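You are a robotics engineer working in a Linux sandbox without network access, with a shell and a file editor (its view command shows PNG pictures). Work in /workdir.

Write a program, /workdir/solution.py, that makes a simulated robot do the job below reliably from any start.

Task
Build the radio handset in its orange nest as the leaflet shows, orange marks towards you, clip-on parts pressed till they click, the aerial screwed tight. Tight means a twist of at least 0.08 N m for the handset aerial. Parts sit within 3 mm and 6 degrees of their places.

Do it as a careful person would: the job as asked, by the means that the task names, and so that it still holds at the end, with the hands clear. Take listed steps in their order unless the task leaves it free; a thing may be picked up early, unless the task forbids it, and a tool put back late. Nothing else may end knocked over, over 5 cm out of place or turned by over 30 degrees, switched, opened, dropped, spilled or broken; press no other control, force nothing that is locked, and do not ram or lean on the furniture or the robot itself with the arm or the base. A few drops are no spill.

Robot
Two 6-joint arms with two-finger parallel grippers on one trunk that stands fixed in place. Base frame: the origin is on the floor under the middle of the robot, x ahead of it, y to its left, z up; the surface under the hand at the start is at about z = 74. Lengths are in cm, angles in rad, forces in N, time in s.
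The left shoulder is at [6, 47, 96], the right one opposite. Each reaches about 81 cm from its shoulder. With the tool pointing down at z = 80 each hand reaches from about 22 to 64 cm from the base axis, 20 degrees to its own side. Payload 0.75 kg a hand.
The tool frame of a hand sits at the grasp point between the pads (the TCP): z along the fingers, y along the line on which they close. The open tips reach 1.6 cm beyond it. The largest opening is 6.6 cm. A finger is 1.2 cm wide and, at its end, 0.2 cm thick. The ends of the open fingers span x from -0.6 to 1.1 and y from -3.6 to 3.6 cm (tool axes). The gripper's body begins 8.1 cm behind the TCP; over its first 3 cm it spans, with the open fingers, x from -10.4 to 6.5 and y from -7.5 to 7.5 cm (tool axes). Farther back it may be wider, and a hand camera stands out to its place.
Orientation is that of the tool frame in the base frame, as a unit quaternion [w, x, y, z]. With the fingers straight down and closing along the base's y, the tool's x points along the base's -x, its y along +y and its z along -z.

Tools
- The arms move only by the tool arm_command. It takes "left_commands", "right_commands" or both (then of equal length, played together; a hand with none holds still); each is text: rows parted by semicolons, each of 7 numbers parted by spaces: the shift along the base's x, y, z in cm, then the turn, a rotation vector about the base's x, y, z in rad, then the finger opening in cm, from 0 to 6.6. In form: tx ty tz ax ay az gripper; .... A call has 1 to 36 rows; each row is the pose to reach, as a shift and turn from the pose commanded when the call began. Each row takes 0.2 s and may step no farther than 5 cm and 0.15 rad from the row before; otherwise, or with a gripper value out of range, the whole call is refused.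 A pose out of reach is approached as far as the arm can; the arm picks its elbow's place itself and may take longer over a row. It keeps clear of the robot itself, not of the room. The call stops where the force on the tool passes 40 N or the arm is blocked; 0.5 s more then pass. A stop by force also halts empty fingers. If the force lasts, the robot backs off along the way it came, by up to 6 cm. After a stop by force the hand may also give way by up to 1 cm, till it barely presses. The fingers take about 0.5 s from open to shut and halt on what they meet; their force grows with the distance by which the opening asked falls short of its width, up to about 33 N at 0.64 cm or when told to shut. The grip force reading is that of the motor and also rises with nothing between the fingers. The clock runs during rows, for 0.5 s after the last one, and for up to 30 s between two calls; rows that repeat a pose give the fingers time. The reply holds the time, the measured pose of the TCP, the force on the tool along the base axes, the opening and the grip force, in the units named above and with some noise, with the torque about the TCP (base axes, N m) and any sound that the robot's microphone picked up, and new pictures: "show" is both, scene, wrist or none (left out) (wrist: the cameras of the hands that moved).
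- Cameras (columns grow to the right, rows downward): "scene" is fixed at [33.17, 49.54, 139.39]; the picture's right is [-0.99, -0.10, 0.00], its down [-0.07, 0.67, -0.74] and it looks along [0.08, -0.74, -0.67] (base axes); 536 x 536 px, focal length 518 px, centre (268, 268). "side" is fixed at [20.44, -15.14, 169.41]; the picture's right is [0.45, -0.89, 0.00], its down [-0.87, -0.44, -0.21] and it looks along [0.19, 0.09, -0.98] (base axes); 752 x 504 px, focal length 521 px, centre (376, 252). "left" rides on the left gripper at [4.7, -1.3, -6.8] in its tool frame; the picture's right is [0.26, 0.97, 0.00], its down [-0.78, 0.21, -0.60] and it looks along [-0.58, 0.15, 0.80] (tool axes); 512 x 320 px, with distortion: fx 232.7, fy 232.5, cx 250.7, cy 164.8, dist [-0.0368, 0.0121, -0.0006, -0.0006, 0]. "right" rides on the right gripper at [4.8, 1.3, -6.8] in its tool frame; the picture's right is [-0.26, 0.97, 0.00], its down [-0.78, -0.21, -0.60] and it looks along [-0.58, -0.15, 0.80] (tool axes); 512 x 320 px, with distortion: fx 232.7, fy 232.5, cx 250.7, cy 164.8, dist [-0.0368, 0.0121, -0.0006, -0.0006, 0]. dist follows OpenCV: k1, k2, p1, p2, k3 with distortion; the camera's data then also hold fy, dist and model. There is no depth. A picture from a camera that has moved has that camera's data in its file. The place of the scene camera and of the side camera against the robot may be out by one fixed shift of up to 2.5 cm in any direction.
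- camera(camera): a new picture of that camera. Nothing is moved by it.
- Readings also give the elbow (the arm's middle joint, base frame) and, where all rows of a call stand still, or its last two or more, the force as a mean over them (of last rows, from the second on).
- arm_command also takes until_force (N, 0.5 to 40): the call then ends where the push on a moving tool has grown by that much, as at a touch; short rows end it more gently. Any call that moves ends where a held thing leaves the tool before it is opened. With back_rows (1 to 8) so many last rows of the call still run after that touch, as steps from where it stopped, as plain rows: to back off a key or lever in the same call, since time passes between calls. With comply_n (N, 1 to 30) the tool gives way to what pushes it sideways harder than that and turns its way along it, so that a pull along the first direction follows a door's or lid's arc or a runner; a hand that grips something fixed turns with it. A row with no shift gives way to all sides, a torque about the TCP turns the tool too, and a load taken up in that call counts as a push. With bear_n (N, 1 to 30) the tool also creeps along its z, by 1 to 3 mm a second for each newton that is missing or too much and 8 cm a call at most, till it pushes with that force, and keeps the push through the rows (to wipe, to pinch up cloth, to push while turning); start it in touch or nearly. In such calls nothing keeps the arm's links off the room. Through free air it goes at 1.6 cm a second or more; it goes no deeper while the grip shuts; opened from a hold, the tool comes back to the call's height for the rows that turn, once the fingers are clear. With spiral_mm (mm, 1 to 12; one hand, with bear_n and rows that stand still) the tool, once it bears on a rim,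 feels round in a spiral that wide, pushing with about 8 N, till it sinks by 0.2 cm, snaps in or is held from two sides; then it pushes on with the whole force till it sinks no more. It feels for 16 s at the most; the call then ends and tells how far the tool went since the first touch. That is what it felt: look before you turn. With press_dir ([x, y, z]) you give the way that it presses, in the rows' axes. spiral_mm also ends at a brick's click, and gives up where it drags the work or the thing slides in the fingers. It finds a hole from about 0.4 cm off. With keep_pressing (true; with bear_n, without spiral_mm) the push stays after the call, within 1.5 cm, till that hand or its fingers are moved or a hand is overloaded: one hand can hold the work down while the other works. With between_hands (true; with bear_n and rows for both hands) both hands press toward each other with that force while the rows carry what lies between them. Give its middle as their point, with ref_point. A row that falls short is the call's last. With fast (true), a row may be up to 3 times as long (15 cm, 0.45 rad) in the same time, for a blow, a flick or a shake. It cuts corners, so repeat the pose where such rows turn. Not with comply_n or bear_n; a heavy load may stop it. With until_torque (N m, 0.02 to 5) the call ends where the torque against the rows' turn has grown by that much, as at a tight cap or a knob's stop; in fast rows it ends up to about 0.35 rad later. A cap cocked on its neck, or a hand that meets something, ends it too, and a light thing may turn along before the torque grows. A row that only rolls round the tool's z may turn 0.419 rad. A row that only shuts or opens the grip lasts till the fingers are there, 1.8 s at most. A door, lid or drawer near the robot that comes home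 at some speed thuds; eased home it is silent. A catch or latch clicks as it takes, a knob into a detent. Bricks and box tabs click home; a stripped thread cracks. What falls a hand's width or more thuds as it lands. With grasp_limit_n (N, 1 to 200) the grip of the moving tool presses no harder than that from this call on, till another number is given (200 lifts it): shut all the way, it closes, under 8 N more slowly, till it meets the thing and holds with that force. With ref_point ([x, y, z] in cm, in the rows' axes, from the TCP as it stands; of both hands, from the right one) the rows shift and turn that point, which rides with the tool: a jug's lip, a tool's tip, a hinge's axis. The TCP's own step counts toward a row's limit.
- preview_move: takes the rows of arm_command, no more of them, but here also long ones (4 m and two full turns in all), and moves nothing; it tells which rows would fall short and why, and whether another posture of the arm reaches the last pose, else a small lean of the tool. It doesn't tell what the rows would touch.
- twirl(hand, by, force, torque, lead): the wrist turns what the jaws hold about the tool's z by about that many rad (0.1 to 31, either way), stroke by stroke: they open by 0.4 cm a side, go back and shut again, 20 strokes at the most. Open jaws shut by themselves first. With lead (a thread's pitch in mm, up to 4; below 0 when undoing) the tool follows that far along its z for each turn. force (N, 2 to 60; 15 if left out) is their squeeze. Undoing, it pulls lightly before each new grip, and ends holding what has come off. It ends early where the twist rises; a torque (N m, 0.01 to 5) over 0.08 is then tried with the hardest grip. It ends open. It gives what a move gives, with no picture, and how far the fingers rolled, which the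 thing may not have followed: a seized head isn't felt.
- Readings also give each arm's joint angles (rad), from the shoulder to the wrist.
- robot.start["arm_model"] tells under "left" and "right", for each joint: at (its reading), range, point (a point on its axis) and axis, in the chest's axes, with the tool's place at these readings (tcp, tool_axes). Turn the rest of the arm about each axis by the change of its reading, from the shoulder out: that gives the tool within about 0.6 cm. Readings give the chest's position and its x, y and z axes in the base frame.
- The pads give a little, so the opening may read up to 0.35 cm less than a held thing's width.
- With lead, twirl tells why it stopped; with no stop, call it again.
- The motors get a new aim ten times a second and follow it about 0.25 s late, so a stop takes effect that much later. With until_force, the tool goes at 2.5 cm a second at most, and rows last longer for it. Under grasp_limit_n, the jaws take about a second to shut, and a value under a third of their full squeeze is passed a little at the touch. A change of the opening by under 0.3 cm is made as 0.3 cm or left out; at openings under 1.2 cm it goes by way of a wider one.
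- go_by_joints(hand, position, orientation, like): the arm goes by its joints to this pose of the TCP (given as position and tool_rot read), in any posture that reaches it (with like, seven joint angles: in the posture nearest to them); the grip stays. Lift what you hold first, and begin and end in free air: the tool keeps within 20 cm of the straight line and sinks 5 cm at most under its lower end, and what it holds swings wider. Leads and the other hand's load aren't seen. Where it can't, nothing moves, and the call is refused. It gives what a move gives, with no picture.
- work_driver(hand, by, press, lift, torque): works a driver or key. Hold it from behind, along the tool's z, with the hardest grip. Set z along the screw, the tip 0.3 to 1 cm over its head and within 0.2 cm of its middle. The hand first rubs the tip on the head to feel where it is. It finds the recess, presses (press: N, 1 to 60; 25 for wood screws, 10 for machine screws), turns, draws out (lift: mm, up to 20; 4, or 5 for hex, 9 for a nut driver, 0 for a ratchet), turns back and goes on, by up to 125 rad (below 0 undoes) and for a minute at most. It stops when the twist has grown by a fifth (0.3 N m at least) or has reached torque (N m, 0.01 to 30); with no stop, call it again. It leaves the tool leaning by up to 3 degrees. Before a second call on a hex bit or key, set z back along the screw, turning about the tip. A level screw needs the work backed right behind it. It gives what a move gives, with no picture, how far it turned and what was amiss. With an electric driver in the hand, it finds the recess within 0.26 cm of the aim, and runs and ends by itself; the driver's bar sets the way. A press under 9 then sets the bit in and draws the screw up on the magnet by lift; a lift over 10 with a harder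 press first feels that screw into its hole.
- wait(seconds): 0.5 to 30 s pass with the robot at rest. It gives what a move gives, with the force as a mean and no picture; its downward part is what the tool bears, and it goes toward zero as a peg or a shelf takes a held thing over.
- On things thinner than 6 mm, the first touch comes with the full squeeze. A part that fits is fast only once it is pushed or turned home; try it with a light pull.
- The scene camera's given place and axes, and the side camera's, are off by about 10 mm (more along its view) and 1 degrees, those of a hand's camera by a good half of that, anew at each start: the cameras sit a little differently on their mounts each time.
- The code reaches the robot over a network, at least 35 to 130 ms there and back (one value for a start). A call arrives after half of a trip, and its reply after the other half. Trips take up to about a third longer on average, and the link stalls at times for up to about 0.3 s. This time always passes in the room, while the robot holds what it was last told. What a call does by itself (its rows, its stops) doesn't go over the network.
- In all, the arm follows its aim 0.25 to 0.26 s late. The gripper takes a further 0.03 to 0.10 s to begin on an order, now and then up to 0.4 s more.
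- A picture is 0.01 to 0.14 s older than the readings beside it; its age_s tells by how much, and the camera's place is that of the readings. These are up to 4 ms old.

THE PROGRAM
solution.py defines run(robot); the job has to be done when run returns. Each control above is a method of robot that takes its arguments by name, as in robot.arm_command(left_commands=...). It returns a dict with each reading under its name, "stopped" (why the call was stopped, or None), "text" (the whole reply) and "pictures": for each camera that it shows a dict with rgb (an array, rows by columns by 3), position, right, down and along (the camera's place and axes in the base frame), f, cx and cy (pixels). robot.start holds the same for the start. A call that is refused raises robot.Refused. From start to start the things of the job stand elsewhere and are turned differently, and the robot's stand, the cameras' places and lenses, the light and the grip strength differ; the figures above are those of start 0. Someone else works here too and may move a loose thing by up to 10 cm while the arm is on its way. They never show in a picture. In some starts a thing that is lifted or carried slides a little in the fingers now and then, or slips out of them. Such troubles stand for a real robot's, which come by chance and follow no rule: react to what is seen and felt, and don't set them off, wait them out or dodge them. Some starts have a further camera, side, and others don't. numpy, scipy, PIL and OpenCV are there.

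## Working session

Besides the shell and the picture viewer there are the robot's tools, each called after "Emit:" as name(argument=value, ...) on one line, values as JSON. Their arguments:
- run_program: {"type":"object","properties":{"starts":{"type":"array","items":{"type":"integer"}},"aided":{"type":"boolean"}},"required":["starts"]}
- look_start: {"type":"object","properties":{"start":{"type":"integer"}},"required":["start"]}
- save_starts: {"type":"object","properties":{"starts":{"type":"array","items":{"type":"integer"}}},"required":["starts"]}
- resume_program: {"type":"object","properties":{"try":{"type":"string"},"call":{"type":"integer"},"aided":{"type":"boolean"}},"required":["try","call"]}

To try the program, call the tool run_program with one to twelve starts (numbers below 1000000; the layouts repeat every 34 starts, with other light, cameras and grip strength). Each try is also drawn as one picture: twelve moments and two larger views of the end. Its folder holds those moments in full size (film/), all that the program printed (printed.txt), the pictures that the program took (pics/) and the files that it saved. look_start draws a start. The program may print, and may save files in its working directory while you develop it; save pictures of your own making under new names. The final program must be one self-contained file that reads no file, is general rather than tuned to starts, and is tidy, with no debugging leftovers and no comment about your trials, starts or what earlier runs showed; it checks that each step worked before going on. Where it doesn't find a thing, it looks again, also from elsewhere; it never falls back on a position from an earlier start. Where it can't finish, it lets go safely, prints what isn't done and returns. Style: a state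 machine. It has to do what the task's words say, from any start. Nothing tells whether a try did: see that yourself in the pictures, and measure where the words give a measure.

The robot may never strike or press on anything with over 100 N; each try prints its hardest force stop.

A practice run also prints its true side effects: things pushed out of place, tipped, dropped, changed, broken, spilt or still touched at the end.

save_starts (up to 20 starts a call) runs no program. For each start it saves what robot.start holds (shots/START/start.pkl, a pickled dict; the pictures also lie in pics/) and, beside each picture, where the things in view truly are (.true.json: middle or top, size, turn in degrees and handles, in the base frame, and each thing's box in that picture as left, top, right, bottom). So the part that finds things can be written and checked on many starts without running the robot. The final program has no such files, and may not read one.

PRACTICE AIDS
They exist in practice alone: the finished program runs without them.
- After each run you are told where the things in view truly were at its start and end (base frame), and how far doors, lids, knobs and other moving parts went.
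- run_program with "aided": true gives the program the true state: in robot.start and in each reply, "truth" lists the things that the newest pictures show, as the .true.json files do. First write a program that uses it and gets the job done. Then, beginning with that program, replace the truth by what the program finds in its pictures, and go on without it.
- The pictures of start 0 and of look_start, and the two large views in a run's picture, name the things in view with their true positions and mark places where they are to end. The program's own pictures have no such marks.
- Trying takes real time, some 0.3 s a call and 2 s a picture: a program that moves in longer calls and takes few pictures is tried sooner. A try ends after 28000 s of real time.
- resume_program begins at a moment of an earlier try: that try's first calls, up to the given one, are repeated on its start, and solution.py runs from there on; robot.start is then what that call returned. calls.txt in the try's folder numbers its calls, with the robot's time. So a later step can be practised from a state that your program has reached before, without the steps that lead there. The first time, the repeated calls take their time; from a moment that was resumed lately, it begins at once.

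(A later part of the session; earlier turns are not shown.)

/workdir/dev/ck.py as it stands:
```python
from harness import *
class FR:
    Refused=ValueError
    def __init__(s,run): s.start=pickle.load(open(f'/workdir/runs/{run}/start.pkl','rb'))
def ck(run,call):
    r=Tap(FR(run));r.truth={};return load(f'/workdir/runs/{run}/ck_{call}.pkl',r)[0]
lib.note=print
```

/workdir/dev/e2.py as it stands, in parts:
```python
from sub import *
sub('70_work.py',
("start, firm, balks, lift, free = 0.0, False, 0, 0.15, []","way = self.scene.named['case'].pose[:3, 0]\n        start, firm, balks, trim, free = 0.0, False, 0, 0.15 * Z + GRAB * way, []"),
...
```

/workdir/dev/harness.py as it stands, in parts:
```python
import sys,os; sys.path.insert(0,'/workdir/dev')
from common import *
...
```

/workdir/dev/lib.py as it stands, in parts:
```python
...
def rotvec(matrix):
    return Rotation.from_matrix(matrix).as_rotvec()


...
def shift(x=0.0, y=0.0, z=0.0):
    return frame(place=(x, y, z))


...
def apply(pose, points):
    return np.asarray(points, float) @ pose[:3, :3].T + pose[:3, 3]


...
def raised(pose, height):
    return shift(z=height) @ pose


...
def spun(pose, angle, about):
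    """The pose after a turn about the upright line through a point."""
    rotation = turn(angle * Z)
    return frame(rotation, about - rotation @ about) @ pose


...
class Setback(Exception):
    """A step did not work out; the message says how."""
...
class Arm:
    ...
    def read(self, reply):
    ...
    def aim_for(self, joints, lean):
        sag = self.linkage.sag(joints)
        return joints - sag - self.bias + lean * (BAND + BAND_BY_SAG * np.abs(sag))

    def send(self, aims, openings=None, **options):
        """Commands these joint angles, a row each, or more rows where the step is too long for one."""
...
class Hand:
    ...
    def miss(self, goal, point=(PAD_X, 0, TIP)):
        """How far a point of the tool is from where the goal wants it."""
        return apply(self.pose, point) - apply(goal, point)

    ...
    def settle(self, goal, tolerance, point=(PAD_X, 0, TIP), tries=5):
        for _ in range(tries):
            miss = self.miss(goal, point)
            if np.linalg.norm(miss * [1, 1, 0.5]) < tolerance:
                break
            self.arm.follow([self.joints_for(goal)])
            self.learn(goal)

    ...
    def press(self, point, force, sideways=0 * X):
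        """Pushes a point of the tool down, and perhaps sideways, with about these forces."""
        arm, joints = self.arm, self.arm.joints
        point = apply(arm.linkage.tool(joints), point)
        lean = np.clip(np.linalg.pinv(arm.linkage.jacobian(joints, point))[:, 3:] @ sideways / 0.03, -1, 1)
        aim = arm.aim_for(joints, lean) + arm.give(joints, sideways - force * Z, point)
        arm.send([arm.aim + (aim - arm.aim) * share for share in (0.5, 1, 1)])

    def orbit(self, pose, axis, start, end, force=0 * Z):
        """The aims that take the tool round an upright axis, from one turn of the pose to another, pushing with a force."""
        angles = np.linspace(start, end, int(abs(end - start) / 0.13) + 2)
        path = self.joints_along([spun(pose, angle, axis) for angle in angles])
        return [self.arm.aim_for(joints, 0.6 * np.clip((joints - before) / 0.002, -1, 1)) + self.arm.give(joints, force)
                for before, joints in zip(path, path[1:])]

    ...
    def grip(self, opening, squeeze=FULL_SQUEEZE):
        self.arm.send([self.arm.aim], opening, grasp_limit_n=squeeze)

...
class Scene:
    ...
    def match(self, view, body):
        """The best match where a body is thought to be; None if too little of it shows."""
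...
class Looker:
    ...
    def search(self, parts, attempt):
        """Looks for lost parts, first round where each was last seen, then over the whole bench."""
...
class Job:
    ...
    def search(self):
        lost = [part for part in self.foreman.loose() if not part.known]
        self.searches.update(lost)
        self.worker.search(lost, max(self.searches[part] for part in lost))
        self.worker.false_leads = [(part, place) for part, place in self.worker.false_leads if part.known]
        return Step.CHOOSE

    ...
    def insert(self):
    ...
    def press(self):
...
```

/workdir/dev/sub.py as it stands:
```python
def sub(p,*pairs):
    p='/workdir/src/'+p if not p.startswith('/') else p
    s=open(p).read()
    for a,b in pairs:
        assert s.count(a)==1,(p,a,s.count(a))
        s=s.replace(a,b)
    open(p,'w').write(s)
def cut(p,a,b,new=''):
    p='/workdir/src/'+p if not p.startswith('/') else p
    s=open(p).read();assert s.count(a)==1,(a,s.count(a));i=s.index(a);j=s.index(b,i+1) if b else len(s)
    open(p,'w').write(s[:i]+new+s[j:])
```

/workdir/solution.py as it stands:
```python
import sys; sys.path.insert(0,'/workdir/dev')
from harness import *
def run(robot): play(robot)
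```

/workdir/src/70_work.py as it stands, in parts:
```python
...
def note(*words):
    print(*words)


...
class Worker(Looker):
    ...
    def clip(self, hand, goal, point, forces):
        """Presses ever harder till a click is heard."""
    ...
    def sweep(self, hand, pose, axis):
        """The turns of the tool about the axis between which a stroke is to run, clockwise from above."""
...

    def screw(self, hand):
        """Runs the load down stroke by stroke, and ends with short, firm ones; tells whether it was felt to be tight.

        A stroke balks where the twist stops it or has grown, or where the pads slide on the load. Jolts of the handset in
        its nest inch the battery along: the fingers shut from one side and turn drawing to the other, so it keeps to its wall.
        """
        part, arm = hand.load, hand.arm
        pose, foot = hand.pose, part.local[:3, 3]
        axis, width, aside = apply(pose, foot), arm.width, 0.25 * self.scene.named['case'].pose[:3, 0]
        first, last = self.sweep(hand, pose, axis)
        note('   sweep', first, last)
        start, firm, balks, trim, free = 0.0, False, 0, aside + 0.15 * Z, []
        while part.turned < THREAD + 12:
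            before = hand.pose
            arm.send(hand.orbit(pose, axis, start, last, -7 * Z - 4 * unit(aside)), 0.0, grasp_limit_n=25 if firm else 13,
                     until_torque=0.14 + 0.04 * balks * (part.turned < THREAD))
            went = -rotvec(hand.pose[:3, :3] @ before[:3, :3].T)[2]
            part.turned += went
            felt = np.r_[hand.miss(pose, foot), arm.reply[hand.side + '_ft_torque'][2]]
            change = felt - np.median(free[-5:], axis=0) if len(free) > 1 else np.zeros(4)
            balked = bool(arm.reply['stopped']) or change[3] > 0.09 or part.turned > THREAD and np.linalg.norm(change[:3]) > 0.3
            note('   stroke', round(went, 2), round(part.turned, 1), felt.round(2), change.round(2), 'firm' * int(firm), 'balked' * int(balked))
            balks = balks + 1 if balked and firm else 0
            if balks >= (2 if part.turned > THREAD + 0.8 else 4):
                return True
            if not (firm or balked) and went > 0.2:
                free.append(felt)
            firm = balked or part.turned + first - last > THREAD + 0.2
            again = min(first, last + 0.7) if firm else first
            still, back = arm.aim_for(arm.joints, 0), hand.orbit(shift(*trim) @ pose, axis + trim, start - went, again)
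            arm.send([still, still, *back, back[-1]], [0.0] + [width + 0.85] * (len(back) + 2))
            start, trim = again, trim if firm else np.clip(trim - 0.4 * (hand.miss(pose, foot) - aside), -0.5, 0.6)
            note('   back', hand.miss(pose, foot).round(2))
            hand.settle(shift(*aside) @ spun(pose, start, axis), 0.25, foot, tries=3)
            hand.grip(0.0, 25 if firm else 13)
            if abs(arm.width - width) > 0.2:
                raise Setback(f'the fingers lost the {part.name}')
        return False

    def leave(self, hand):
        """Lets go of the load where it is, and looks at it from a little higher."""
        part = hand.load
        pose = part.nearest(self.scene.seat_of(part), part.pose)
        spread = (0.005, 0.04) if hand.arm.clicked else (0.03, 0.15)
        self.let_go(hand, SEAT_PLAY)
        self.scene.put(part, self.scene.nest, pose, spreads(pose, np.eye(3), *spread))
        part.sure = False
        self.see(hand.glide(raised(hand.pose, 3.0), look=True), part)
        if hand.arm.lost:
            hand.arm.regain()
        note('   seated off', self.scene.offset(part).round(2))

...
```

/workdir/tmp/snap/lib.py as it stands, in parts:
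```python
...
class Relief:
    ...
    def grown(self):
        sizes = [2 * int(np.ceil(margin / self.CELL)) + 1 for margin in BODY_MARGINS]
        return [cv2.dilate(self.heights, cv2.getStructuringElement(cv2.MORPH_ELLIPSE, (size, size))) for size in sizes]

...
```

```bash
cd /workdir/dev; cat > /tmp/e4.py <<'E'
import sys; sys.path.insert(0,'/workdir/dev')
from sub import *
cut('70_work.py','    def screw(self, hand):','    def leave(self, hand):','''    def screw(self, hand):
        """Runs the load down stroke by stroke, and ends with short, firm ones; tells whether it was felt to be tight.

        Each stroke bears down, to keep the handset in its nest, and balks where the twist stops it or has grown. Jolts in the
        nest inch the battery along: the fingers shut from one side and turn drawing to the other, so that it keeps to its wall.
        """
        part, arm = hand.load, hand.arm
        pose, foot = hand.pose, part.local[:3, 3]
        axis, width, way = apply(pose, foot), arm.width, self.scene.named['case'].pose[:3, 0]
        first, last = self.sweep(hand, pose, axis)
        note('   sweep', first, last)
        start, firm, balks, trim, free = 0.0, False, 0, 0.15 * Z, []
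        while part.turned < THREAD + 12:
            before, force = raised(pose, hand.miss(pose, foot)[2]), -14 * Z if firm else -8 * Z - 3 * way
            hand.press(foot, -force[2])
            arm.send(hand.orbit(before, axis, start, last, force), 0.0, until_torque=0.14 + 0.04 * balks * (part.turned < THREAD))
            reached = rotvec(hand.pose[:3, :3] @ pose[:3, :3].T)[2]
            part.turned += start - reached
            felt = np.r_[hand.miss(pose, foot)[:2], arm.reply[hand.side + '_ft_torque'][2]]
            change = felt - np.median(free[-5:], axis=0) if len(free) > 1 else np.zeros(3)
            balked = bool(arm.reply['stopped']) or change[2] > 0.09 or part.turned > THREAD and np.linalg.norm(change[:2]) > 0.3
            note('   stroke', round(start - reached, 2), round(part.turned, 1), felt.round(2), change.round(2), hand.miss(before, foot)[2].round(2), arm.force, 'firm' * int(firm), 'balked' * int(balked))
            balks = balks + 1 if balked and firm else 0
            if balks >= (2 if part.turned > THREAD + 0.8 else 4):
                return True
            if not (firm or balked) and start - reached > 0.2:
                free.append(felt)
            firm = balked or part.turned + first - last > THREAD + 0.2
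            start, aside = (min(first, last + 0.7), 0 * way) if firm else (first, 0.15 * way)
            ahead = aside + trim + 0.4 * firm * Z
            still, back = arm.aim_for(arm.joints, 0), hand.orbit(shift(*ahead) @ pose, axis + ahead, reached, start)
            arm.send([still, still, *back, back[-1]], [0.0] + [width + 0.85] * (len(back) + 2))
            trim = trim if firm else np.clip(trim - 0.4 * (hand.miss(pose, foot) - aside), -0.5, 0.6)
            note('   back', hand.miss(pose, foot).round(2))
            hand.settle(shift(*aside) @ spun(pose, start, axis), 0.2, foot, tries=4)
            hand.grip(0.0, 25 if firm else 13)
            note('   grip', hand.miss(pose, foot).round(2))
            if abs(arm.width - width) > 0.2:
                raise Setback(f'the fingers lost the {part.name}')
        return False

''')
E
python3 /tmp/e4.py; grep -v "^   \[v" ../runs/049_start114/notes.txt | awk '/== LOCATE yellow cap/{f=1} f' | cut -c1-190 | head -100
```

```text
== LOCATE yellow cap call 325 t 1081 cpu 323
   see nest:0.62 yellow cap:0.94 | [-0.   -0.    0.   -0.01 -0.04 -0.01]
   inspect yellow cap 0.94 0.97 0.53 [-0.01 -0.   -0.   -0.02 -0.09 -0.13]
== PLAN yellow cap call 326 t 1086 cpu 324
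   plan yellow cap [('right', 1.8, -8)]
== PICK yellow cap call 326 t 1086 cpu 324
   see nest:0.81 yellow cap:0.98 | [-0.   -0.    0.    0.02  0.05  0.01]
   miss [-0.08 -0.02 -0.14]
   width 1.71 of 1.8 miss [-0.09 -0.14 -0.16] 33.4
   see nest:0.81 yellow cap:0.99 | [0.   0.   0.   0.02 0.01 0.03]
== INSERT yellow cap call 332 t 1097 cpu 326
   vantage [ 2.8 -2.8  0. ]
   see cover:0.97 nest:0.68 button:0.94 lens:0.97 yellow stick:0.68 yellow cap:0.98 | [-0.  0.  0. -0. -0.  0.]
   see nest:0.72 cover:0.79 yellow cap:0.96 | [ 0.    0.    0.   -0.01  0.    0.02]
   peck [0. 0.] [-0.1  -0.1   0.45] [-0.14 -0.12  0.4 ] [4.7 3.5 9. ] False 1.71
   press 16 [-0.16 -0.13  0.42] [-3.6 -3.2 14.8] False
   press 22 [-0.24 -0.22  0.19] [ 4.8  5.3 20.3] False
   press 28 [-0.7  -0.63 -0.91] [ 3.7  2.9 20.8] False
== RELEASE yellow cap call 339 t 1112 cpu 329
   see nest:0.73 cover:0.75 aerial:0.70 yellow cap:0.73 | [-0.02 -0.01  0.01 -1.16 -0.1  -0.09]
   seated off [-0.02 -0.   -0.01 -1.17 -0.08 -0.09]
== PRESS yellow cap call 342 t 1116 cpu 330
   push 0.1 -8.0
   landed [-0.11 -0.14 -0.07]
   press 14 [-0.27 -0.27 -0.25] [-0.7 -0.2 13.8] False
   press 21 [-0.42 -0.38 -0.32] [ 2.4  2.5 22.9] False
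   press 27 [-0.46 -0.42 -0.35] [ 6.   4.3 29.3] False
   press 32 [-0.56 -0.51 -0.35] [-1.  -0.2 32.9] False
   press 35 [-0.57 -0.51 -0.36] [ 2.3  1.4 37.3] False
== VERIFY yellow cap call 350 t 1128 cpu 330
>> Setback in VERIFY: the yellow cap is not home
   truth [46.0, -13.0, 79.8] 109.0 74
== RECOVER yellow cap call 350 t 1128 cpu 330
== LOCATE yellow cap call 351 t 1129 cpu 331
   see cover:0.88 nest:0.69 aerial:0.75 button:0.74 yellow cap:0.62 | [-0.    0.01  0.01  0.05  0.01 -0.02]
   inspect yellow cap 0.62 0.72 0.35 [-0.    0.01  0.01  0.06  0.02  0.09]
== PLAN yellow cap call 352 t 1132 cpu 332
   plan yellow cap [('right', 1.6, 23)]
== PICK yellow cap call 352 t 1132 cpu 333
   see nest:0.97 cover:0.95 lens:0.97 yellow stick:0.94 button:0.67 yellow cap:0.53 | [-0.    0.02  0.02  0.06 -0.01 -0.08]
   miss [ 0.12 -0.01  0.01]
   width 1.68 of 1.8 miss [ 0.09  0.02 -0.01] 32.7
   see nest:0.99 cover:0.95 lens:0.95 aerial:0.73 yellow stick:0.89 button:0.71 yellow cap:0.24 | [0. 0. 0. 0. 0. 0.]
== INSERT yellow cap call 357 t 1146 cpu 335
   vantage [-1.5 -2.6  0. ]
   see nest:0.87 cover:0.92 yellow stick:0.83 button:0.76 yellow cap:0.22 | [0. 0. 0. 0. 0. 0.]
   see cover:0.97 nest:0.96 lens:0.95 aerial:0.64 blue cap:0.97 button:0.75 yellow cap:0.29 | [0. 0. 0. 0. 0. 0.]
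   peck [0. 0.] [0.09 0.02 0.79] [0.1  0.06 0.77] [1.3 2.  9.3] False 1.68
   peck [0. 0.] [-0.07  0.11  0.78] [-0.06  0.15  0.75] [3.6 2.  9.6] False 1.68
   peck [0. 0.] [ 0.2  -0.13  0.78] [ 0.26 -0.1   0.77] [1.4 2.6 8.4] False 1.68
   peck [0. 0.] [-0.09 -0.07  0.79] [-0.1  -0.05  0.77] [1.4 2.6 8.3] False 1.68
   peck [0. 0.] [-0.01  0.19  0.77] [-0.03  0.24  0.73] [0.4 2.7 7.9] False 1.68
   peck [0. 0.] [0.   0.11 0.78] [-0.04  0.14  0.75] [2.3 2.8 8.9] False 1.68
   peck [0. 0.] [ 0.   -0.04  0.79] [ 0.01 -0.    0.76] [2.1 1.6 9.9] False 1.68
   vantage [-1.5 -2.6  0. ]
   see nest:0.87 cover:0.95 yellow stick:0.84 button:0.80 yellow cap:0.22 | [0. 0. 0. 0. 0. 0.]
   see cover:0.97 nest:0.98 aerial:0.73 lens:0.97 blue cap:0.95 button:0.73 yellow cap:0.25 | [0. 0. 0. 0. 0. 0.]
   peck [0. 0.] [0.07 0.1  0.81] [0.06 0.15 0.77] [2.5 2.4 8.5] False 1.68
   peck [0. 0.] [0.11 0.05 0.81] [0.12 0.05 0.78] [2.8 1.4 8.9] False 1.68
   peck [-0.02  0.  ] [-0.08 -0.02  0.81] [-0.05  0.02  0.78] [-0.1  0.4  9.2] False 1.68
   peck [ 0.02 -0.06] [ 0.12 -0.03  0.81] [0.13 0.   0.8 ] [2.6 1.5 9. ] False 1.68
   peck [ 0.02 -0.06] [ 0.23 -0.23  0.81] [ 0.25 -0.25  0.77] [3.5 2.2 8.2] False 1.68
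   peck [ 0.02 -0.06] [-0.07  0.07  0.84] [-0.1   0.09  0.81] [2.8 2.7 9.4] False 1.68
   peck [ 0.02 -0.06] [ 0.06 -0.11  0.84] [ 0.08 -0.08  0.81] [4.4 3.7 8.7] False 1.68
   peck [-0.04 -0.08] [-0.   -0.13  0.83] [-0.03 -0.12  0.8 ] [3.  1.6 9.2] False 1.68
   peck [0.02 0.02] [-0.05  0.08  0.81] [-0.04  0.12  0.77] [2.4 3.4 8.6] False 1.68
   peck [0.02 0.  ] [-0.02  0.1   0.82] [-0.04  0.12  0.78] [0.3 0.3 9. ] False 1.68
   peck [0.02 0.  ] [-0.02 -0.01  0.82] [-0.01 -0.    0.79] [3.  2.5 9. ] False 1.68
   peck [-0.12 -0.06] [-0.05  0.03  0.83] [-0.06  0.02  0.8 ] [4.6 1.6 8.9] False 1.68
   peck [-0.12 -0.06] [-0.41 -0.05  0.86] [-0.78  0.02  0.61] [1.4 1.  6.3] False 1.68
   press 16 [-1.22 -0.02  0.26] [ 1.6  1.8 13.4] False
   press 22 [-1.33 -0.16  0.12] [ 4.5  2.2 21.1] False
   press 28 [-1.7  -0.49 -0.5 ] [ 5.7  4.3 25.6] False
== RELEASE yellow cap call 404 t 1234 cpu 343
   see nest:0.98 cover:0.96 lens:0.95 button:0.64 yellow cap:0.47 | [-0.   -0.    0.   -0.09  0.02  0.04]
   seated off [-0.   -0.    0.   -0.09  0.02  0.04]
== PRESS yellow cap call 407 t 1237 cpu 344
   push 0.8 -8.0
   landed [-0.09 -0.02 -0.05]
   press 14 [-0.85 -0.54 -1.57] [-4.8 -4.1  2.2] False
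== VERIFY yellow cap call 411 t 1248 cpu 345
>> Setback in VERIFY: the yellow cap is not home
   truth [44.7, -12.5, 79.9] 152.0 90
== RECOVER yellow cap call 411 t 1248 cpu 345
== LOCATE yellow cap call 412 t 1249 cpu 345
   see cover:0.89 nest:0.78 aerial:0.70 lens:0.96 blue cap:0.95 button:0.69 yellow cap:0.52 | [ 0.01  0.01 -0.    0.26 -0.36 -0.16]
   inspect yellow cap 0.52 0.86 0.13 [ 1.2   1.22  1.22  0.71 -1.59  0.25]
   see cover:0.90 nest:0.85 aerial:0.81 lens:0.98 button:0.87 yellow cap:0.45 | [-0.01 -0.    0.   -0.31  0.6  -0.21]
   inspect yellow cap 0.45 0.79 0.06 [ 1.21  1.23  1.22  0.78 -1.64  0.23]
   see nest:0.77 cover:0.17 aerial:0.23 yellow cap:0.36 | [0. 0. 0. 0. 0. 0.]
   inspect yellow cap 0.36 0.57 0.03 [ 1.21  1.23  1.22  0.69 -1.56  0.29]
== PLAN yellow cap call 415 t 1269 cpu 363
   plan yellow cap [('right', 4.7, 37)]
== PICK yellow cap call 415 t 1269 cpu 364
   see cover:0.93 nest:0.47 case:0.96 aerial:0.80 yellow stick:0.68 yellow cap:0.25 | [0. 0. 0. 0. 0. 0.]
>> Setback in PICK: the yellow cap is not where it was
== RECOVER yellow cap call 416 t 1286 cpu 366
== LOCATE yellow cap call 417 t 1288 cpu 366
   see nest:0.81 cover:0.81 case:0.83 blue cap:0.95 lens:0.92 aerial:0.72 button:0.91 yellow stick:0.60 yellow cap:0.31 | [0. 0. 0. 0. 0. 0.]
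   inspect yellow cap 0.31 0.05 0.01 [ 0.03  0.    0.   -0.12  1.12  0.05]
```

```bash
cd /workdir/dev; cat > ins.py <<'E'
# ins.py PARTREGEX RUNprefix... : insertion stats
import sys,re,glob,numpy as np
def vecs(l): return [np.array(v.split(),float) for v in re.findall(r'\[([^\]]*)\]',l)]
for a in sys.argv[2:]:
  for d in sorted(glob.glob(f'/workdir/runs/{a}*')):
    try: t=open(d+'/notes.txt').read()
    except: continue
    for blk in re.split(r'(?m)^== ',t):
        m=re.match(r'INSERT (.*?) call (\d+)',blk)
        if not m or not re.search(sys.argv[1],m[1]): continue
        out=[];sh=re.findall(re.escape(m[1])+r':([\d.]+)',blk)
        for l in blk.split('\n'):
            if l.startswith('   peck'): v=vecs(l);p=v[2];out.append('%.0f/%.0f(%.0f)%s'%(100*v[1][2],100*p[2],100*np.hypot(*v[1][:2]),'*' if 'True' in l else ''))
            if l.startswith('   press'): v=vecs(l);out.append('P%.0f~%.0f%s'%(100*v[0][2],100*np.hypot(*(v[0]-p)[:2]),'*' if 'True' in l else ''))
        print(d.split('/')[-1][:3]+d.split('start')[1].rjust(4),m[1][:6].ljust(6),','.join(s[2:] for s in sh[:3]).ljust(8),' '.join(out if len(out)<9 else out[:3]+['..%d..'%len(out)]+out[-4:]))
E
python3 ins.py 'cap' 038 039 040 044 049; python3 ins.py 'lens|button' 038 039 040 044 049
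```

```text
038  13 blue c 99       33/5(6) P-5~3*
038  13 yellow 99,94    27/12(9) P2~5*
038  37 blue c          33/4(5) P-10~13*
038  37 yellow 82,83    19/4(3) P-9~4*
038  57 blue c 98,98    42/20(4) P8~6*
038  57 yellow 99       41/9(6) P-1~7*
039  36 blue c 96       40/5(1) P-7~13*
039  36 yellow 97       51/47(13) 44/11(19) P-2~6*
039  40 blue c 96       44/10(10) P-3~4*
039  40 yellow 74,95    30/-2(16) P-14~6*
040 112 blue c 88,81    53/14(5) P5~4*
040 112 yellow 96       41/4(3) P-8~6*
040  71 blue c 98,91    26/12(14) P3~8*
040  71 yellow 72,97    42/4(10) P-8~5*
040  72 blue c 98       52/47(21) 52/48(14) 65/17(11) P-0~7*
040  72 yellow 48,89    46/8(7) P1~6*
040  87 blue c 98,97    8/-5(11)*
040  87 yellow 99,98    37/-1(7) P-13~5*
044  76 blue c 96       40/0(5) P-10~9*
044  76 yellow 48,96    48/10(3) P2~6*
044  84 blue c 99,96    53/21(15) P4~16*
044  84 yellow 00       52/20(20) P2~10*
044  90 blue c 99       42/8(2) P-6~7*
044  90 yellow 86,95    46/13(2) P1~6*
044  95 blue c 99,99    40/8(4) P0~3*
044  95 yellow 92,98    23/20(12) P12~4*
044  97 blue c 98       53/8(16) P-5~6*
044  97 yellow 99,98    42/8(10) P-7~10*
049 103 blue c 99,98    32/4(4) P-10~7*
049 103 yellow 50,94    43/11(3) P-2~10*
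049 107 blue c 99,98    36/1(1)*
049 107 yellow 49,91    17/7(15) P-3~4*
049 114 blue c 99       46/9(6) P-3~6*
049 114 yellow 98,96    45/40(14) P42~2 P19~14 P-91~76
049 114 yellow 22,29,22 79/77(9) 78/75(13) 78/77(24) ..23.. 86/61(41) P26~44 P12~58 P-50~105
049 130 blue c 99       47/8(10) P-5~7*
049 130 yellow 94       44/9(5) P-6~5*
038  13 button          52/21(17)*
038  13 lens   95,97    61/58(10) 33/31(9) P20~3*
038  37 button 98,48    34/8(9) P-2~5*
038  37 lens   93       31/12(9) P-0~4*
038  44 button          33/33(9) 34/32(10) 32/31(1) ..21.. 35/33(8) 36/34(6) 37/35(23) 35/33(14)
038  44 button          39/37(9) 37/36(3) 38/36(4) ..21.. 41/39(21) 38/37(17) 38/37(18) 39/37(10)
038  44 button          41/40(8) 42/40(11) 43/43(14) ..21.. 41/41(14) 43/41(16) 43/41(9) 44/42(13)
038  44 button          42/40(6) 43/43(5) 45/43(4) ..21.. 45/44(13) 44/42(9) 43/43(20) 45/44(21)
038  44 button          41/39(11) 41/39(7) 39/36(12) ..21.. 40/39(10) 42/40(23) 40/37(13) 41/39(22)
038  44 button          38/37(4) 38/38(7) 39/38(6) ..21.. 39/38(9) 40/39(6) 39/37(14) 41/38(28)
038  44 button          42/41(11) 41/40(2) 43/41(7) ..21.. 44/43(22) 44/43(7) 45/43(10) 44/43(10)
038  44 button          39/38(4) 41/39(23) 39/38(8) ..21.. 44/42(18) 41/40(9) 44/43(14) 43/41(8)
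038  44 button          41/40(14) 41/40(5) 42/40(2) ..21.. 43/41(10) 40/39(12) 38/38(21) 40/39(4)
038  44 button          45/43(11) 43/41(3) 41/40(5) ..21.. 43/41(15) 43/42(8) 43/41(21) 41/40(10)
038  44 button          44/43(12) 43/42(9) 41/40(8) ..21.. 44/43(22) 42/41(1) 44/42(18) 44/42(6)
038  57 button 99,88    30/-3(10)*
038  57 lens   77       54/52(20) 25/22(18) P20~4 P7~9*
039  36 button 99,46    39/-15(14)*
039  36 lens   99       37/35(21) 35/33(13) 19/7(4) P-5~2*
039  40 button 95,36    42/39(12) 29/1(14)*
039  40 lens   94       20/17(15) P4~4*
040 112 button          43/37(7) 35/17(2) P4~2*
040 112 lens            31/15(8) P6~4*
040  71 button 99,26    32/3(7)*
040  71 lens   96       21/11(4) P4~2*
040  72 button 99,30    24/-5(6)*
040  72 lens   92       37/15(13) P13~1 P4~5*
040  87 button 95,49    26/4(3) P-9~6*
040  87 lens            18/-10(11) P-12~1 P-21~6*
044  76 button 98,18    19/-9(11)*
044  76 lens   96       38/16(8) P4~5*
044  84 button 99,62,99 62/62(11) 63/62(26) 63/63(4) ..21.. 61/60(11) 61/61(9) 61/61(13) 61/61(7)
044  84 button 96,45    38/8(16)*
044  84 lens            29/25(12) P15~1*
044  90 button 99,81    26/7(4)*
044  90 lens   96       26/17(2) P5~3*
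044  95 button 98,84    21/-0(5)*
044  95 lens            33/12(6) P2~5*
044  97 button 91,67    
044  97 button          22/6(3) P-3~6*
044  97 lens   84       52/30(8) P26~2 P15~5*
049 103 button 97,16    32/18(6)*
049 103 lens            26/-2(7) P-14~4*
049 107 button 92,89    20/-11(11)*
049 107 lens   80       23/18(11) P4~5*
049 111 button 97,14    34/8(7)*
049 114 button 98,34    28/5(8) P-8~6*
049 114 lens            12/3(5) P-5~2*
049 130 button 92,91    25/-6(9)*
049 130 lens   93       39/25(1) P22~1 P9~4*
```

```bash
cd /workdir/dev; cat > /tmp/t3.py <<'E'
import sys,re,glob,numpy as np
from collections import defaultdict
def vecs(l): return [np.array(v.split(),float) for v in re.findall(r'\[([^\]]*)\]',l)]
S=defaultdict(list);D=defaultdict(list);O=defaultdict(list)
for d in sorted(glob.glob('/workdir/runs/0[34]*')):
    if int(d.split('/')[-1][:3])<38: continue
    try: t=open(d+'/notes.txt').read()
    except: continue
    B=re.split(r'(?m)^== ',t)
    for prev,blk,nx in zip(B,B[1:],B[2:]+['']):
        m=re.match(r'INSERT (.*?) call (\d+)',blk)
        if not m: continue
        n=m[1];k=n.split()[-1]
        pre=blk.split('   peck')[0]
        sh=[float(x) for x in re.findall(re.escape(n)+r':([\d.]+)',pre)];lf=[float(x) for x in re.findall(re.escape(n)+r':([\d.]+)',prev.split('   width')[-1])]
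        pk=[l for l in blk.split('\n') if l.startswith('   peck')]
        S[k].append((max(sh+lf,default=9),d.split('/')[-1],m[2],len(pk)))
        if pk and 'Setback' not in blk:
            v=vecs(pk[-1]);D[k].append((round(np.hypot(*(v[2]-v[1])[:2]),2),round(np.hypot(*v[2][:2]),2)))
        o=re.search(r'seated off (.*)',nx)
        if o: v=vecs(o[0])[0];O[k].append((round(np.hypot(*v[3:5]),2),round(np.linalg.norm(v[:2]),2),round(v[5],2),'*' if 'True' in blk else ''))
for k in S:
    print(k,len(S[k]),'low shares',[s for s in sorted(S[k])[:5] if s[0]<.6],'unseen',sum(s[0]==9 for s in S[k]))
    print('    slide',[float(x) for x in sorted(x[0] for x in D[k])[-5:]],'lateral',[float(x) for x in sorted(x[1] for x in D[k])[-5:]])
    print('    unclicked off',[tuple(map(float,o[:3])) for o in sorted(O[k]) if not o[3]][-6:])
E
python3 /tmp/t3.py
```

```text
case 24 low shares [] unseen 0
    slide [0.11, 0.14, 0.16, 0.25, 0.31] lateral [0.1, 0.11, 0.11, 0.11, 0.11]
    unclicked off [(0.08, 0.0, 0.06), (0.08, 0.01, 0.03), (0.08, 0.01, 0.05), (0.09, 0.0, 0.03), (0.1, 0.01, 0.03), (0.18, 0.1, -0.34)]
battery 26 low shares [] unseen 0
    slide [0.09, 0.1, 0.11, 0.14, 0.17] lateral [0.2, 0.2, 0.23, 0.24, 0.27]
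    unclicked off [(0.09, 0.03, 0.14), (0.1, 0.02, 0.05), (0.11, 0.01, 0.15), (0.12, 0.01, 0.25), (0.12, 0.02, 0.13), (0.13, 0.03, -0.01)]
board 23 low shares [] unseen 0
    slide [0.08, 0.08, 0.08, 0.11, 0.15] lateral [0.1, 0.1, 0.12, 0.13, 0.15]
    unclicked off []
crystal 45 low shares [(0.57, '044_start97', '85', 1)] unseen 28
    slide [0.15, 0.17, 0.2, 0.47, 0.71] lateral [0.18, 0.19, 0.19, 0.49, 0.69]
    unclicked off []
button 32 low shares [] unseen 13
    slide [0.15, 0.17, 0.17, 0.21, 0.22] lateral [0.11, 0.13, 0.13, 0.16, 0.2]
    unclicked off []
stick 39 low shares [] unseen 0
    slide [0.14, 0.16, 0.16, 0.21, 0.24] lateral [0.15, 0.16, 0.18, 0.23, 0.25]
    unclicked off [(0.03, 0.01, 0.07), (0.05, 0.0, 0.04), (0.39, 0.08, -0.05)]
cover 19 low shares [] unseen 0
    slide [0.08, 0.1, 0.11, 0.11, 0.21] lateral [0.13, 0.14, 0.15, 0.16, 0.2]
    unclicked off [(0.02, 0.01, 0.0), (0.04, 0.01, 0.06)]
aerial 29 low shares [(0.49, '049_start111', '501', 1), (0.59, '038_start57', '220', 1)] unseen 0
    slide [0.16, 0.16, 0.22, 0.32, 0.41] lateral [0.2, 0.29, 0.36, 0.49, 0.51]
    unclicked off [(0.2, 0.01, 0.09), (0.2, 0.01, 0.12), (0.27, 0.02, 0.08), (0.31, 0.01, -0.01), (0.33, 0.0, 0.19), (0.59, 0.0, 0.2)]
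lens 18 low shares [] unseen 6
    slide [0.07, 0.1, 0.11, 0.11, 0.11] lateral [0.12, 0.14, 0.15, 0.19, 0.19]
    unclicked off []
cap 37 low shares [(0.29, '049_start114', '357', 20)] unseen 1
    slide [0.17, 0.17, 0.17, 0.2, 0.38] lateral [0.2, 0.2, 0.21, 0.21, 0.78]
    unclicked off [(0.09, 0.0, 0.04), (1.17, 0.02, -0.09)]
```

```bash
cd /workdir/dev; grep -v "^   \[v" ../runs/049_start128/notes.txt | awk '/== LOCATE crystal/{f=1} f' | cut -c1-170 | head -120; cat tt.py zp.py
```

```text
== LOCATE crystal call 65 t 278 cpu 129
   see cover:0.93 crystal:0.96 yellow cap:0.87 aerial:0.72 | [ 0.    0.01  0.   -0.04  0.01 -0.14]
   inspect crystal 0.96 0.77 0.77 [ 0.01 -3.14  0.01 -0.06  0.2   1.33]
   see nest:0.74 case:0.71 board:0.76 button:0.89 yellow cap:0.91 blue stick:0.93 crystal:0.70 | [ 0.    0.    0.    0.11 -0.05 -0.1 ]
   inspect crystal 0.7 0.7 0.7 [ 0.02 -3.14  0.    0.04  0.06  1.35]
== PLAN crystal call 68 t 298 cpu 136
   plan crystal [('right', 2.0, -15), ('right', 8.9, -53)]
== PICK crystal call 68 t 298 cpu 158
   see nest:0.83 aerial:0.80 case:0.56 crystal:0.53 | [-0.    0.   -0.    0.05  0.02  0.01]
   miss [ 0.07  0.06 -0.05]
   width 1.27 of 1.3 miss [ 0.22  0.01 -0.05] 32.6
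   see nest:0.78 aerial:0.79 case:0.49 crystal:0.75 | [ 0.01  0.01 -0.03  0.06 -0.02  0.18]
== PLAN crystal call 74 t 337 cpu 161
   plan crystal [('right', 10.1, 45)]
== PICK crystal call 74 t 337 cpu 176
   see yellow cap:0.96 aerial:0.80 crystal:0.72 | [ 0.01  0.    0.01  0.01 -0.   -0.  ]
   miss [-0.06  0.05 -0.11]
   width 1.19 of 1.3 miss [-0.04  0.03 -0.13] 31.9
   see aerial:0.76 yellow cap:0.95 crystal:0.85 | [-0.   -0.    0.    0.    0.01 -0.04]
== INSERT crystal call 79 t 364 cpu 178
   vantage [0.  0.  0.2]
   see nest:0.80 case:0.62 board:0.63 cover:0.87 crystal:0.76 | [ 0.01 -0.    0.    0.    0.01 -0.01]
   peck [0. 0.] [-0.05 -0.04  0.18] [-0.07  0.    0.06] [4.3 7.2 5.8] False 1.18
   press 16 [-0.07 -0.01  0.01] [ 4.3  5.7 15.2] False
   press 22 [-0.07 -0.01 -0.07] [ 4.2  6.2 19.7] False
   press 28 [-0.08 -0.02 -0.12] [ 2.5  3.2 28.2] False
   press 33 [-0.05  0.01 -0.16] [ 5.6  7.3 32.1] False
== TURN_OVER crystal call 86 t 382 cpu 180
   see nest:0.81 board:0.73 case:0.72 cover:0.86 crystal:0.76 | [ 0.01  0.   -0.   -0.   -0.01 -0.11]
   see nest:0.75 button:0.94 yellow stick:0.80 board:0.72 case:0.58 blue stick:0.88 blue cap:0.92 crystal:0.69 | [ 0.01 -0.    0.    0.    0.05 -0.1 ]
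   miss [-0.07  0.   -0.23]
   see board:0.61 nest:0.50 button:0.86 yellow stick:0.84 blue cap:0.93 case:0.61 crystal:0.68 blue stick:0.77 | [ 0.   -0.02 -0.    0.08 -0.05 -0.3 ]
== LOCATE crystal call 92 t 400 cpu 188
   see blue stick:0.83 crystal:0.75 | [ 0.    0.01 -0.   -0.03 -0.    0.2 ]
   inspect crystal 0.75 0.62 0.62 [-0.01 -3.12 -0.02  0.02 -0.09  1.63]
   see nest:0.72 blue stick:0.82 blue cap:0.99 case:0.34 yellow cap:0.99 cover:0.85 button:0.98 crystal:0.79 board:0.61 | [-0.    0.01 -0.    0.08 -0.04  0.07]
   inspect crystal 0.79 0.72 0.72 [ 0.01 -1.55 -0.    0.87  0.12  1.03]
== PLAN crystal call 94 t 411 cpu 194
   plan crystal [('right', 10.0, -53)]
== PICK crystal call 94 t 411 cpu 203
   see nest:0.83 board:0.75 case:0.70 button:0.86 blue cap:0.97 crystal:0.77 | [-0.    0.   -0.   -0.01 -0.    0.05]
   miss [-0.08 -0.14  0.93]
   width 0.0 of 1.3 miss [0.07 0.04 0.91] 24.8
   see nest:0.80 case:0.65 board:0.71 button:0.85 blue cap:0.99 crystal:0.78 | [-0.01  0.    0.    0.02 -0.04 -0.01]
>> Setback in PICK: the fingers did not close on the crystal
== RECOVER crystal call 102 t 438 cpu 207
== LOCATE crystal call 102 t 438 cpu 208
   see nest:0.67 yellow stick:0.86 blue stick:0.90 case:0.36 cover:0.84 board:0.43 blue cap:0.97 button:0.95 crystal:0.81 | [ 0.01 -0.    0.    0.04 -0.09 -0.04]
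   inspect crystal 0.81 0.66 0.66 [ 0.02 -3.12 -0.01  0.09 -0.11  1.36]
   see yellow cap:0.98 blue cap:0.98 button:0.97 crystal:0.74 blue stick:0.82 | [ 0.    0.   -0.    0.01  0.01 -0.  ]
   inspect crystal 0.74 0.73 0.73 [ 0.    1.57  0.01 -0.59 -0.03  0.66]
== PLAN crystal call 104 t 451 cpu 213
   plan crystal [('right', 1.8, 0), ('right', 8.4, 45)]
== PICK crystal call 104 t 451 cpu 227
   see nest:0.65 case:0.67 board:0.44 button:0.82 crystal:0.75 | [-0.01 -0.   -0.    0.03  0.02 -0.06]
   miss [0.07 0.08 1.01]
   width 0.0 of 1.3 miss [0.08 0.09 1.  ] 24.7
   see nest:0.76 button:0.87 case:0.81 board:0.84 blue cap:0.93 crystal:0.84 | [ 0.01  0.01 -0.   -0.01 -0.05  0.09]
>> Setback in PICK: the fingers did not close on the crystal
== RECOVER crystal call 112 t 481 cpu 231
== LOCATE crystal call 112 t 481 cpu 232
   see nest:0.96 blue cap:0.98 yellow cap:0.96 aerial:0.83 button:0.97 blue stick:0.93 crystal:0.87 | [ 0.01  0.   -0.   -0.01 -0.01 -0.04]
   inspect crystal 0.87 0.64 0.64 [-0.    3.13 -0.02  0.01  0.24  1.44]
   see blue stick:0.88 case:0.85 nest:0.53 blue cap:0.85 crystal:0.77 button:0.76 | [ 0.    0.   -0.   -0.01  0.04  0.04]
   inspect crystal 0.77 0.73 0.73 [-0.   -1.57  0.    0.79  0.24  0.65]
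== PLAN crystal call 114 t 491 cpu 237
   plan crystal [('right', 1.9, 0), ('right', 8.4, 45)]
== PICK crystal call 114 t 491 cpu 251
   see nest:0.85 board:0.77 case:0.75 button:0.88 blue cap:0.98 crystal:0.81 | [ 0.    0.   -0.   -0.    0.01  0.  ]
   miss [-0.02 -0.09  0.9 ]
   width 0.0 of 1.3 miss [0.06 0.02 0.86] 25.1
   see nest:0.83 case:0.80 button:0.87 board:0.81 blue cap:0.99 crystal:0.83 | [ 0.    0.   -0.    0.02 -0.02 -0.01]
>> Setback in PICK: the fingers did not close on the crystal
== RECOVER crystal call 122 t 522 cpu 255
== LOCATE crystal call 122 t 522 cpu 255
   see nest:0.89 blue cap:0.98 button:0.87 crystal:0.82 | [-0.    0.   -0.01 -0.   -0.04 -0.01]
   inspect crystal 0.82 0.77 0.77 [-0.01 -1.58  0.03  0.71  0.36  0.79]
   see blue stick:0.90 blue cap:0.91 crystal:0.75 | [-0.   -0.   -0.02 -0.01  0.05  0.02]
   inspect crystal 0.75 0.76 0.76 [-0.02  1.56 -0.01 -0.69  0.31  0.65]
== PLAN crystal call 124 t 532 cpu 260
   plan crystal [('right', 2.0, 0), ('right', 8.4, 45)]
>> The crystal cannot be taken from where it seems to be.
== SEARCH crystal call 124 t 532 cpu 274
   see board:0.80 nest:0.86 case:0.75 cover:0.91 blue stick:0.80 button:0.89 yellow stick:0.70 | 
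   find crystal 0.15 0.11 [ 38.9 -12.5  74.8]
   see board:0.79 nest:0.88 case:0.77 cover:0.90 blue stick:0.81 button:0.86 yellow stick:0.67 | 
   find crystal 0.15 0.27 [ 39.  -12.5  74.7]
   see aerial:0.96 blue cap:0.93 | 
   see cover:0.83 nest:0.83 aerial:0.84 case:0.86 button:0.91 | 
   see board:0.77 nest:0.70 case:0.66 aerial:0.88 yellow stick:0.78 blue stick:0.80 cover:0.94 button:0.89 | 
   see nest:0.73 case:0.54 blue stick:0.67 board:0.80 yellow stick:0.61 | 
   see nest:0.69 case:0.47 | 
   see board:0.75 nest:0.68 case:0.52 yellow stick:0.61 | 
   see cover:0.86 nest:0.77 | 
   see board:0.73 nest:0.75 cover:0.79 case:0.68 aerial:0.87 | 
   see cover:0.81 | 
   find crystal 0.45 0.07 [ 57.6 -19.9  74.5]
== LOCATE crystal call 136 t 615 cpu 301
   see cover:0.82 nest:0.82 aerial:0.84 case:0.73 crystal:0.36 | [0. 0. 0. 0. 0. 0.]
   inspect crystal 0.36 0.5 0.23 [ 1.46 -0.69 -0.69  0.34  0.79  0.29]
   see cover:0.81 nest:0.82 aerial:0.82 case:0.71 board:0.71 crystal:0.39 | [0. 0. 0. 0. 0. 0.]
   inspect crystal 0.39 0.49 0.22 [ 1.46 -0.69 -0.69  0.34  0.79  0.29]
== PLAN crystal call 139 t 633 cpu 309
   plan aerial [('right', 1.3, 15), ('right', 1.1, 15)]
== LOCATE aerial call 139 t 633 cpu 328
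   see board:0.82 nest:0.76 case:0.86 cover:0.82 aerial:0.81 yellow cap:0.94 | [-0.   -0.   -0.    0.01  0.01 -0.  ]
   inspect aerial 0.81 0.84 0.61 [ 0.   -0.01 -0.03  0.09  0.06 -0.13]
== PLAN crystal call 140 t 660 cpu 331
   plan aerial [('right', 1.3, 15), ('right', 1.1, 15)]
== PICK aerial call 140 t 660 cpu 351
   see board:0.74 nest:0.59 cover:0.87 case:0.76 aerial:0.72 crystal:0.07 | [ 0.    0.   -0.    0.02  0.   -0.  ]
   miss [-0.06  0.01  1.14]
   width 0.48 of 1.9 miss [0.23 0.25 1.81] 32.2
   see board:0.73 nest:0.61 case:0.81 cover:0.86 aerial:0.77 crystal:0.03 | [ 0.    0.   -0.    0.39  0.09 -0.  ]
>> Setback in PICK: the fingers did not close on the aerial
== RECOVER aerial call 148 t 697 cpu 354
== LOCATE crystal call 149 t 699 cpu 355
   see cover:0.81 nest:0.90 aerial:0.85 crystal:0.22 | [0. 0. 0. 0. 0. 0.]
   inspect crystal 0.22 0.29 0.04 [-1.45 -0.66 -0.65  0.28 -0.14  1.44]
   see aerial:0.83 cover:0.69 crystal:0.43 | [ 0.    0.01  0.    0.88 -0.02 -0.48]
# tt.py RUN part [from to] : truth of a part at each checkpoint
import sys,glob,re,pickle
from ck import *
run,name=sys.argv[1:3];a,b=map(int,sys.argv[3:5]) if len(sys.argv)>3 else (0,9999);last=None
for f in sorted(glob.glob(f'/workdir/runs/{run}/ck_*.pkl'),key=lambda f:int(re.findall(r'ck_(\d+)',f)[0])):
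    c=int(re.findall(r'ck_(\d+)',f)[0])
    if not a<=c<=b: continue
    job=ck(run,c);t=job.robot.truth.get(name);p=job.scene.named[name]
    class U(pickle.Unpickler):
        def persistent_load(s,k): return None
    step=U(open(f,'rb')).load()[1]
    if t: print(c,step,t['centre'],t['yaw'],t['tilt'],'| belief',p.known and (p.middle-t['centre']).round(2),p.known and p.pose[:3,2].round(2),p.known and round(np.degrees(heading(p.pose))),'alike' if p.ends_alike else '')
# zp.py RUN part calls... : zoomed crops about a part: raw, prior (left), post (right)
from show import *
run,name=sys.argv[1:3];ims=[];lab=[]
for k in map(int,sys.argv[3:]):
    d,v=loadv(run,k);c=v.project(apply(d['post'][name],SH[name].centre)[None])[0].astype(int)
    r=int(max(24,232*np.ptp(SH[name].hull,axis=0).max()/d['post'][name][2,3]*1.1));s=300/(2*r)
    x0,y0=np.clip(c[0]-r,0,512-2*r),np.clip(c[1]-r,0,max(0,320-2*r));crop=(x0,y0,x0+2*r,y0+2*r)
    for key in('raw','prior','post'):
        it=[] if key=='raw' else [(SH[name],d[key][name],[])]
        ims.append(viz.overlay(v,it,s,crop));lab.append(f'{k} {key} {d["merits"].get(name,0):.2f}')
mont(ims,'/workdir/tmp/a.png',3,labels=lab)
```

```bash
cd /workdir; ls; wc -l src/*.py; cat build.sh; ls dev
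```

```text
build.sh
dev
pics
runs
shots
solution.py
src
start0
tmp
    16 src/00_head.py
   223 src/10_geom.py
   233 src/20_parts.py
   261 src/30_vision.py
    71 src/35_hand.py
   155 src/40_arm.py
   101 src/45_belief.py
   220 src/50_plan.py
   185 src/55_motion.py
   165 src/60_scene.py
   182 src/65_find.py
   186 src/68_look.py
   376 src/70_work.py
    73 src/75_order.py
   211 src/80_build.py
  2658 total
#!/bin/bash
# usage: build.sh [final|dev] ; always writes dev/lib.py and tmp/final.py (notes stripped)
cd /workdir
python3 - "$@" <<'P'
import glob,sys,re
txt='\n\n\n'.join(open(f).read().strip('\n') for f in sorted(glob.glob('src/*.py')))+'\n'
open('dev/lib.py','w').write(txt)
fin=txt.replace("def note(*words):\n    print(*words)\n\n\n","")
fin=re.sub(r'(?m)^ *(if not part.known: )?note\(.*\)\n','',fin)
fin=re.sub(r'(?m)^.*# DEV\n','',fin)
assert 'note(' not in fin
compile(fin,'final','exec');open('tmp/final.py','w').write(fin)
if sys.argv[1:]==['final']: open('solution.py','w').write(fin)
if sys.argv[1:]==['dev']: open('solution.py','w').write("import sys; sys.path.insert(0,'/workdir/dev')\nfrom harness import *\ndef run(robot): play(robot)\n")
P
__pycache__
a1.py
a2.py
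a3.py
a4.py
base0.py
bat.py
bl.py
bore.py
bore2.py
bt.py
c1.py
c2.py
c3.py
c4.py
c5.py
c6.py
c7.py
c8.py
cd1.py
cd2.py
ck.py
common.py
cr1.py
cr2.py
cr3.py
crop.py
d1.py
d2.py
e1.py
e2.py
eng0.py
f1.py
f2.py
f3.py
gb.py
harness.py
ins.py
insp.py
k1.py
k2.py
kin.py
lay.py
leaf.py
lib.py
m1.py
m2.py
m3.pkl
m3.py
m4.pkl
m4.py
m5.py
mont.py
nests.pkl
nests.py
nests2.py
nt.sh
off.py
p1.py
p2.py
p3.py
pf.py
pf2.py
pf3.py
ph.py
plansim.py
q1.py
reach.py
replay.py
rp.py
rv.py
s1.py
show.py
sm.py
sub.py
t1.py
t2.py
truth.py
tt.py
viz.py
z1.py
z2.py
zoomp.py
zp.py
```

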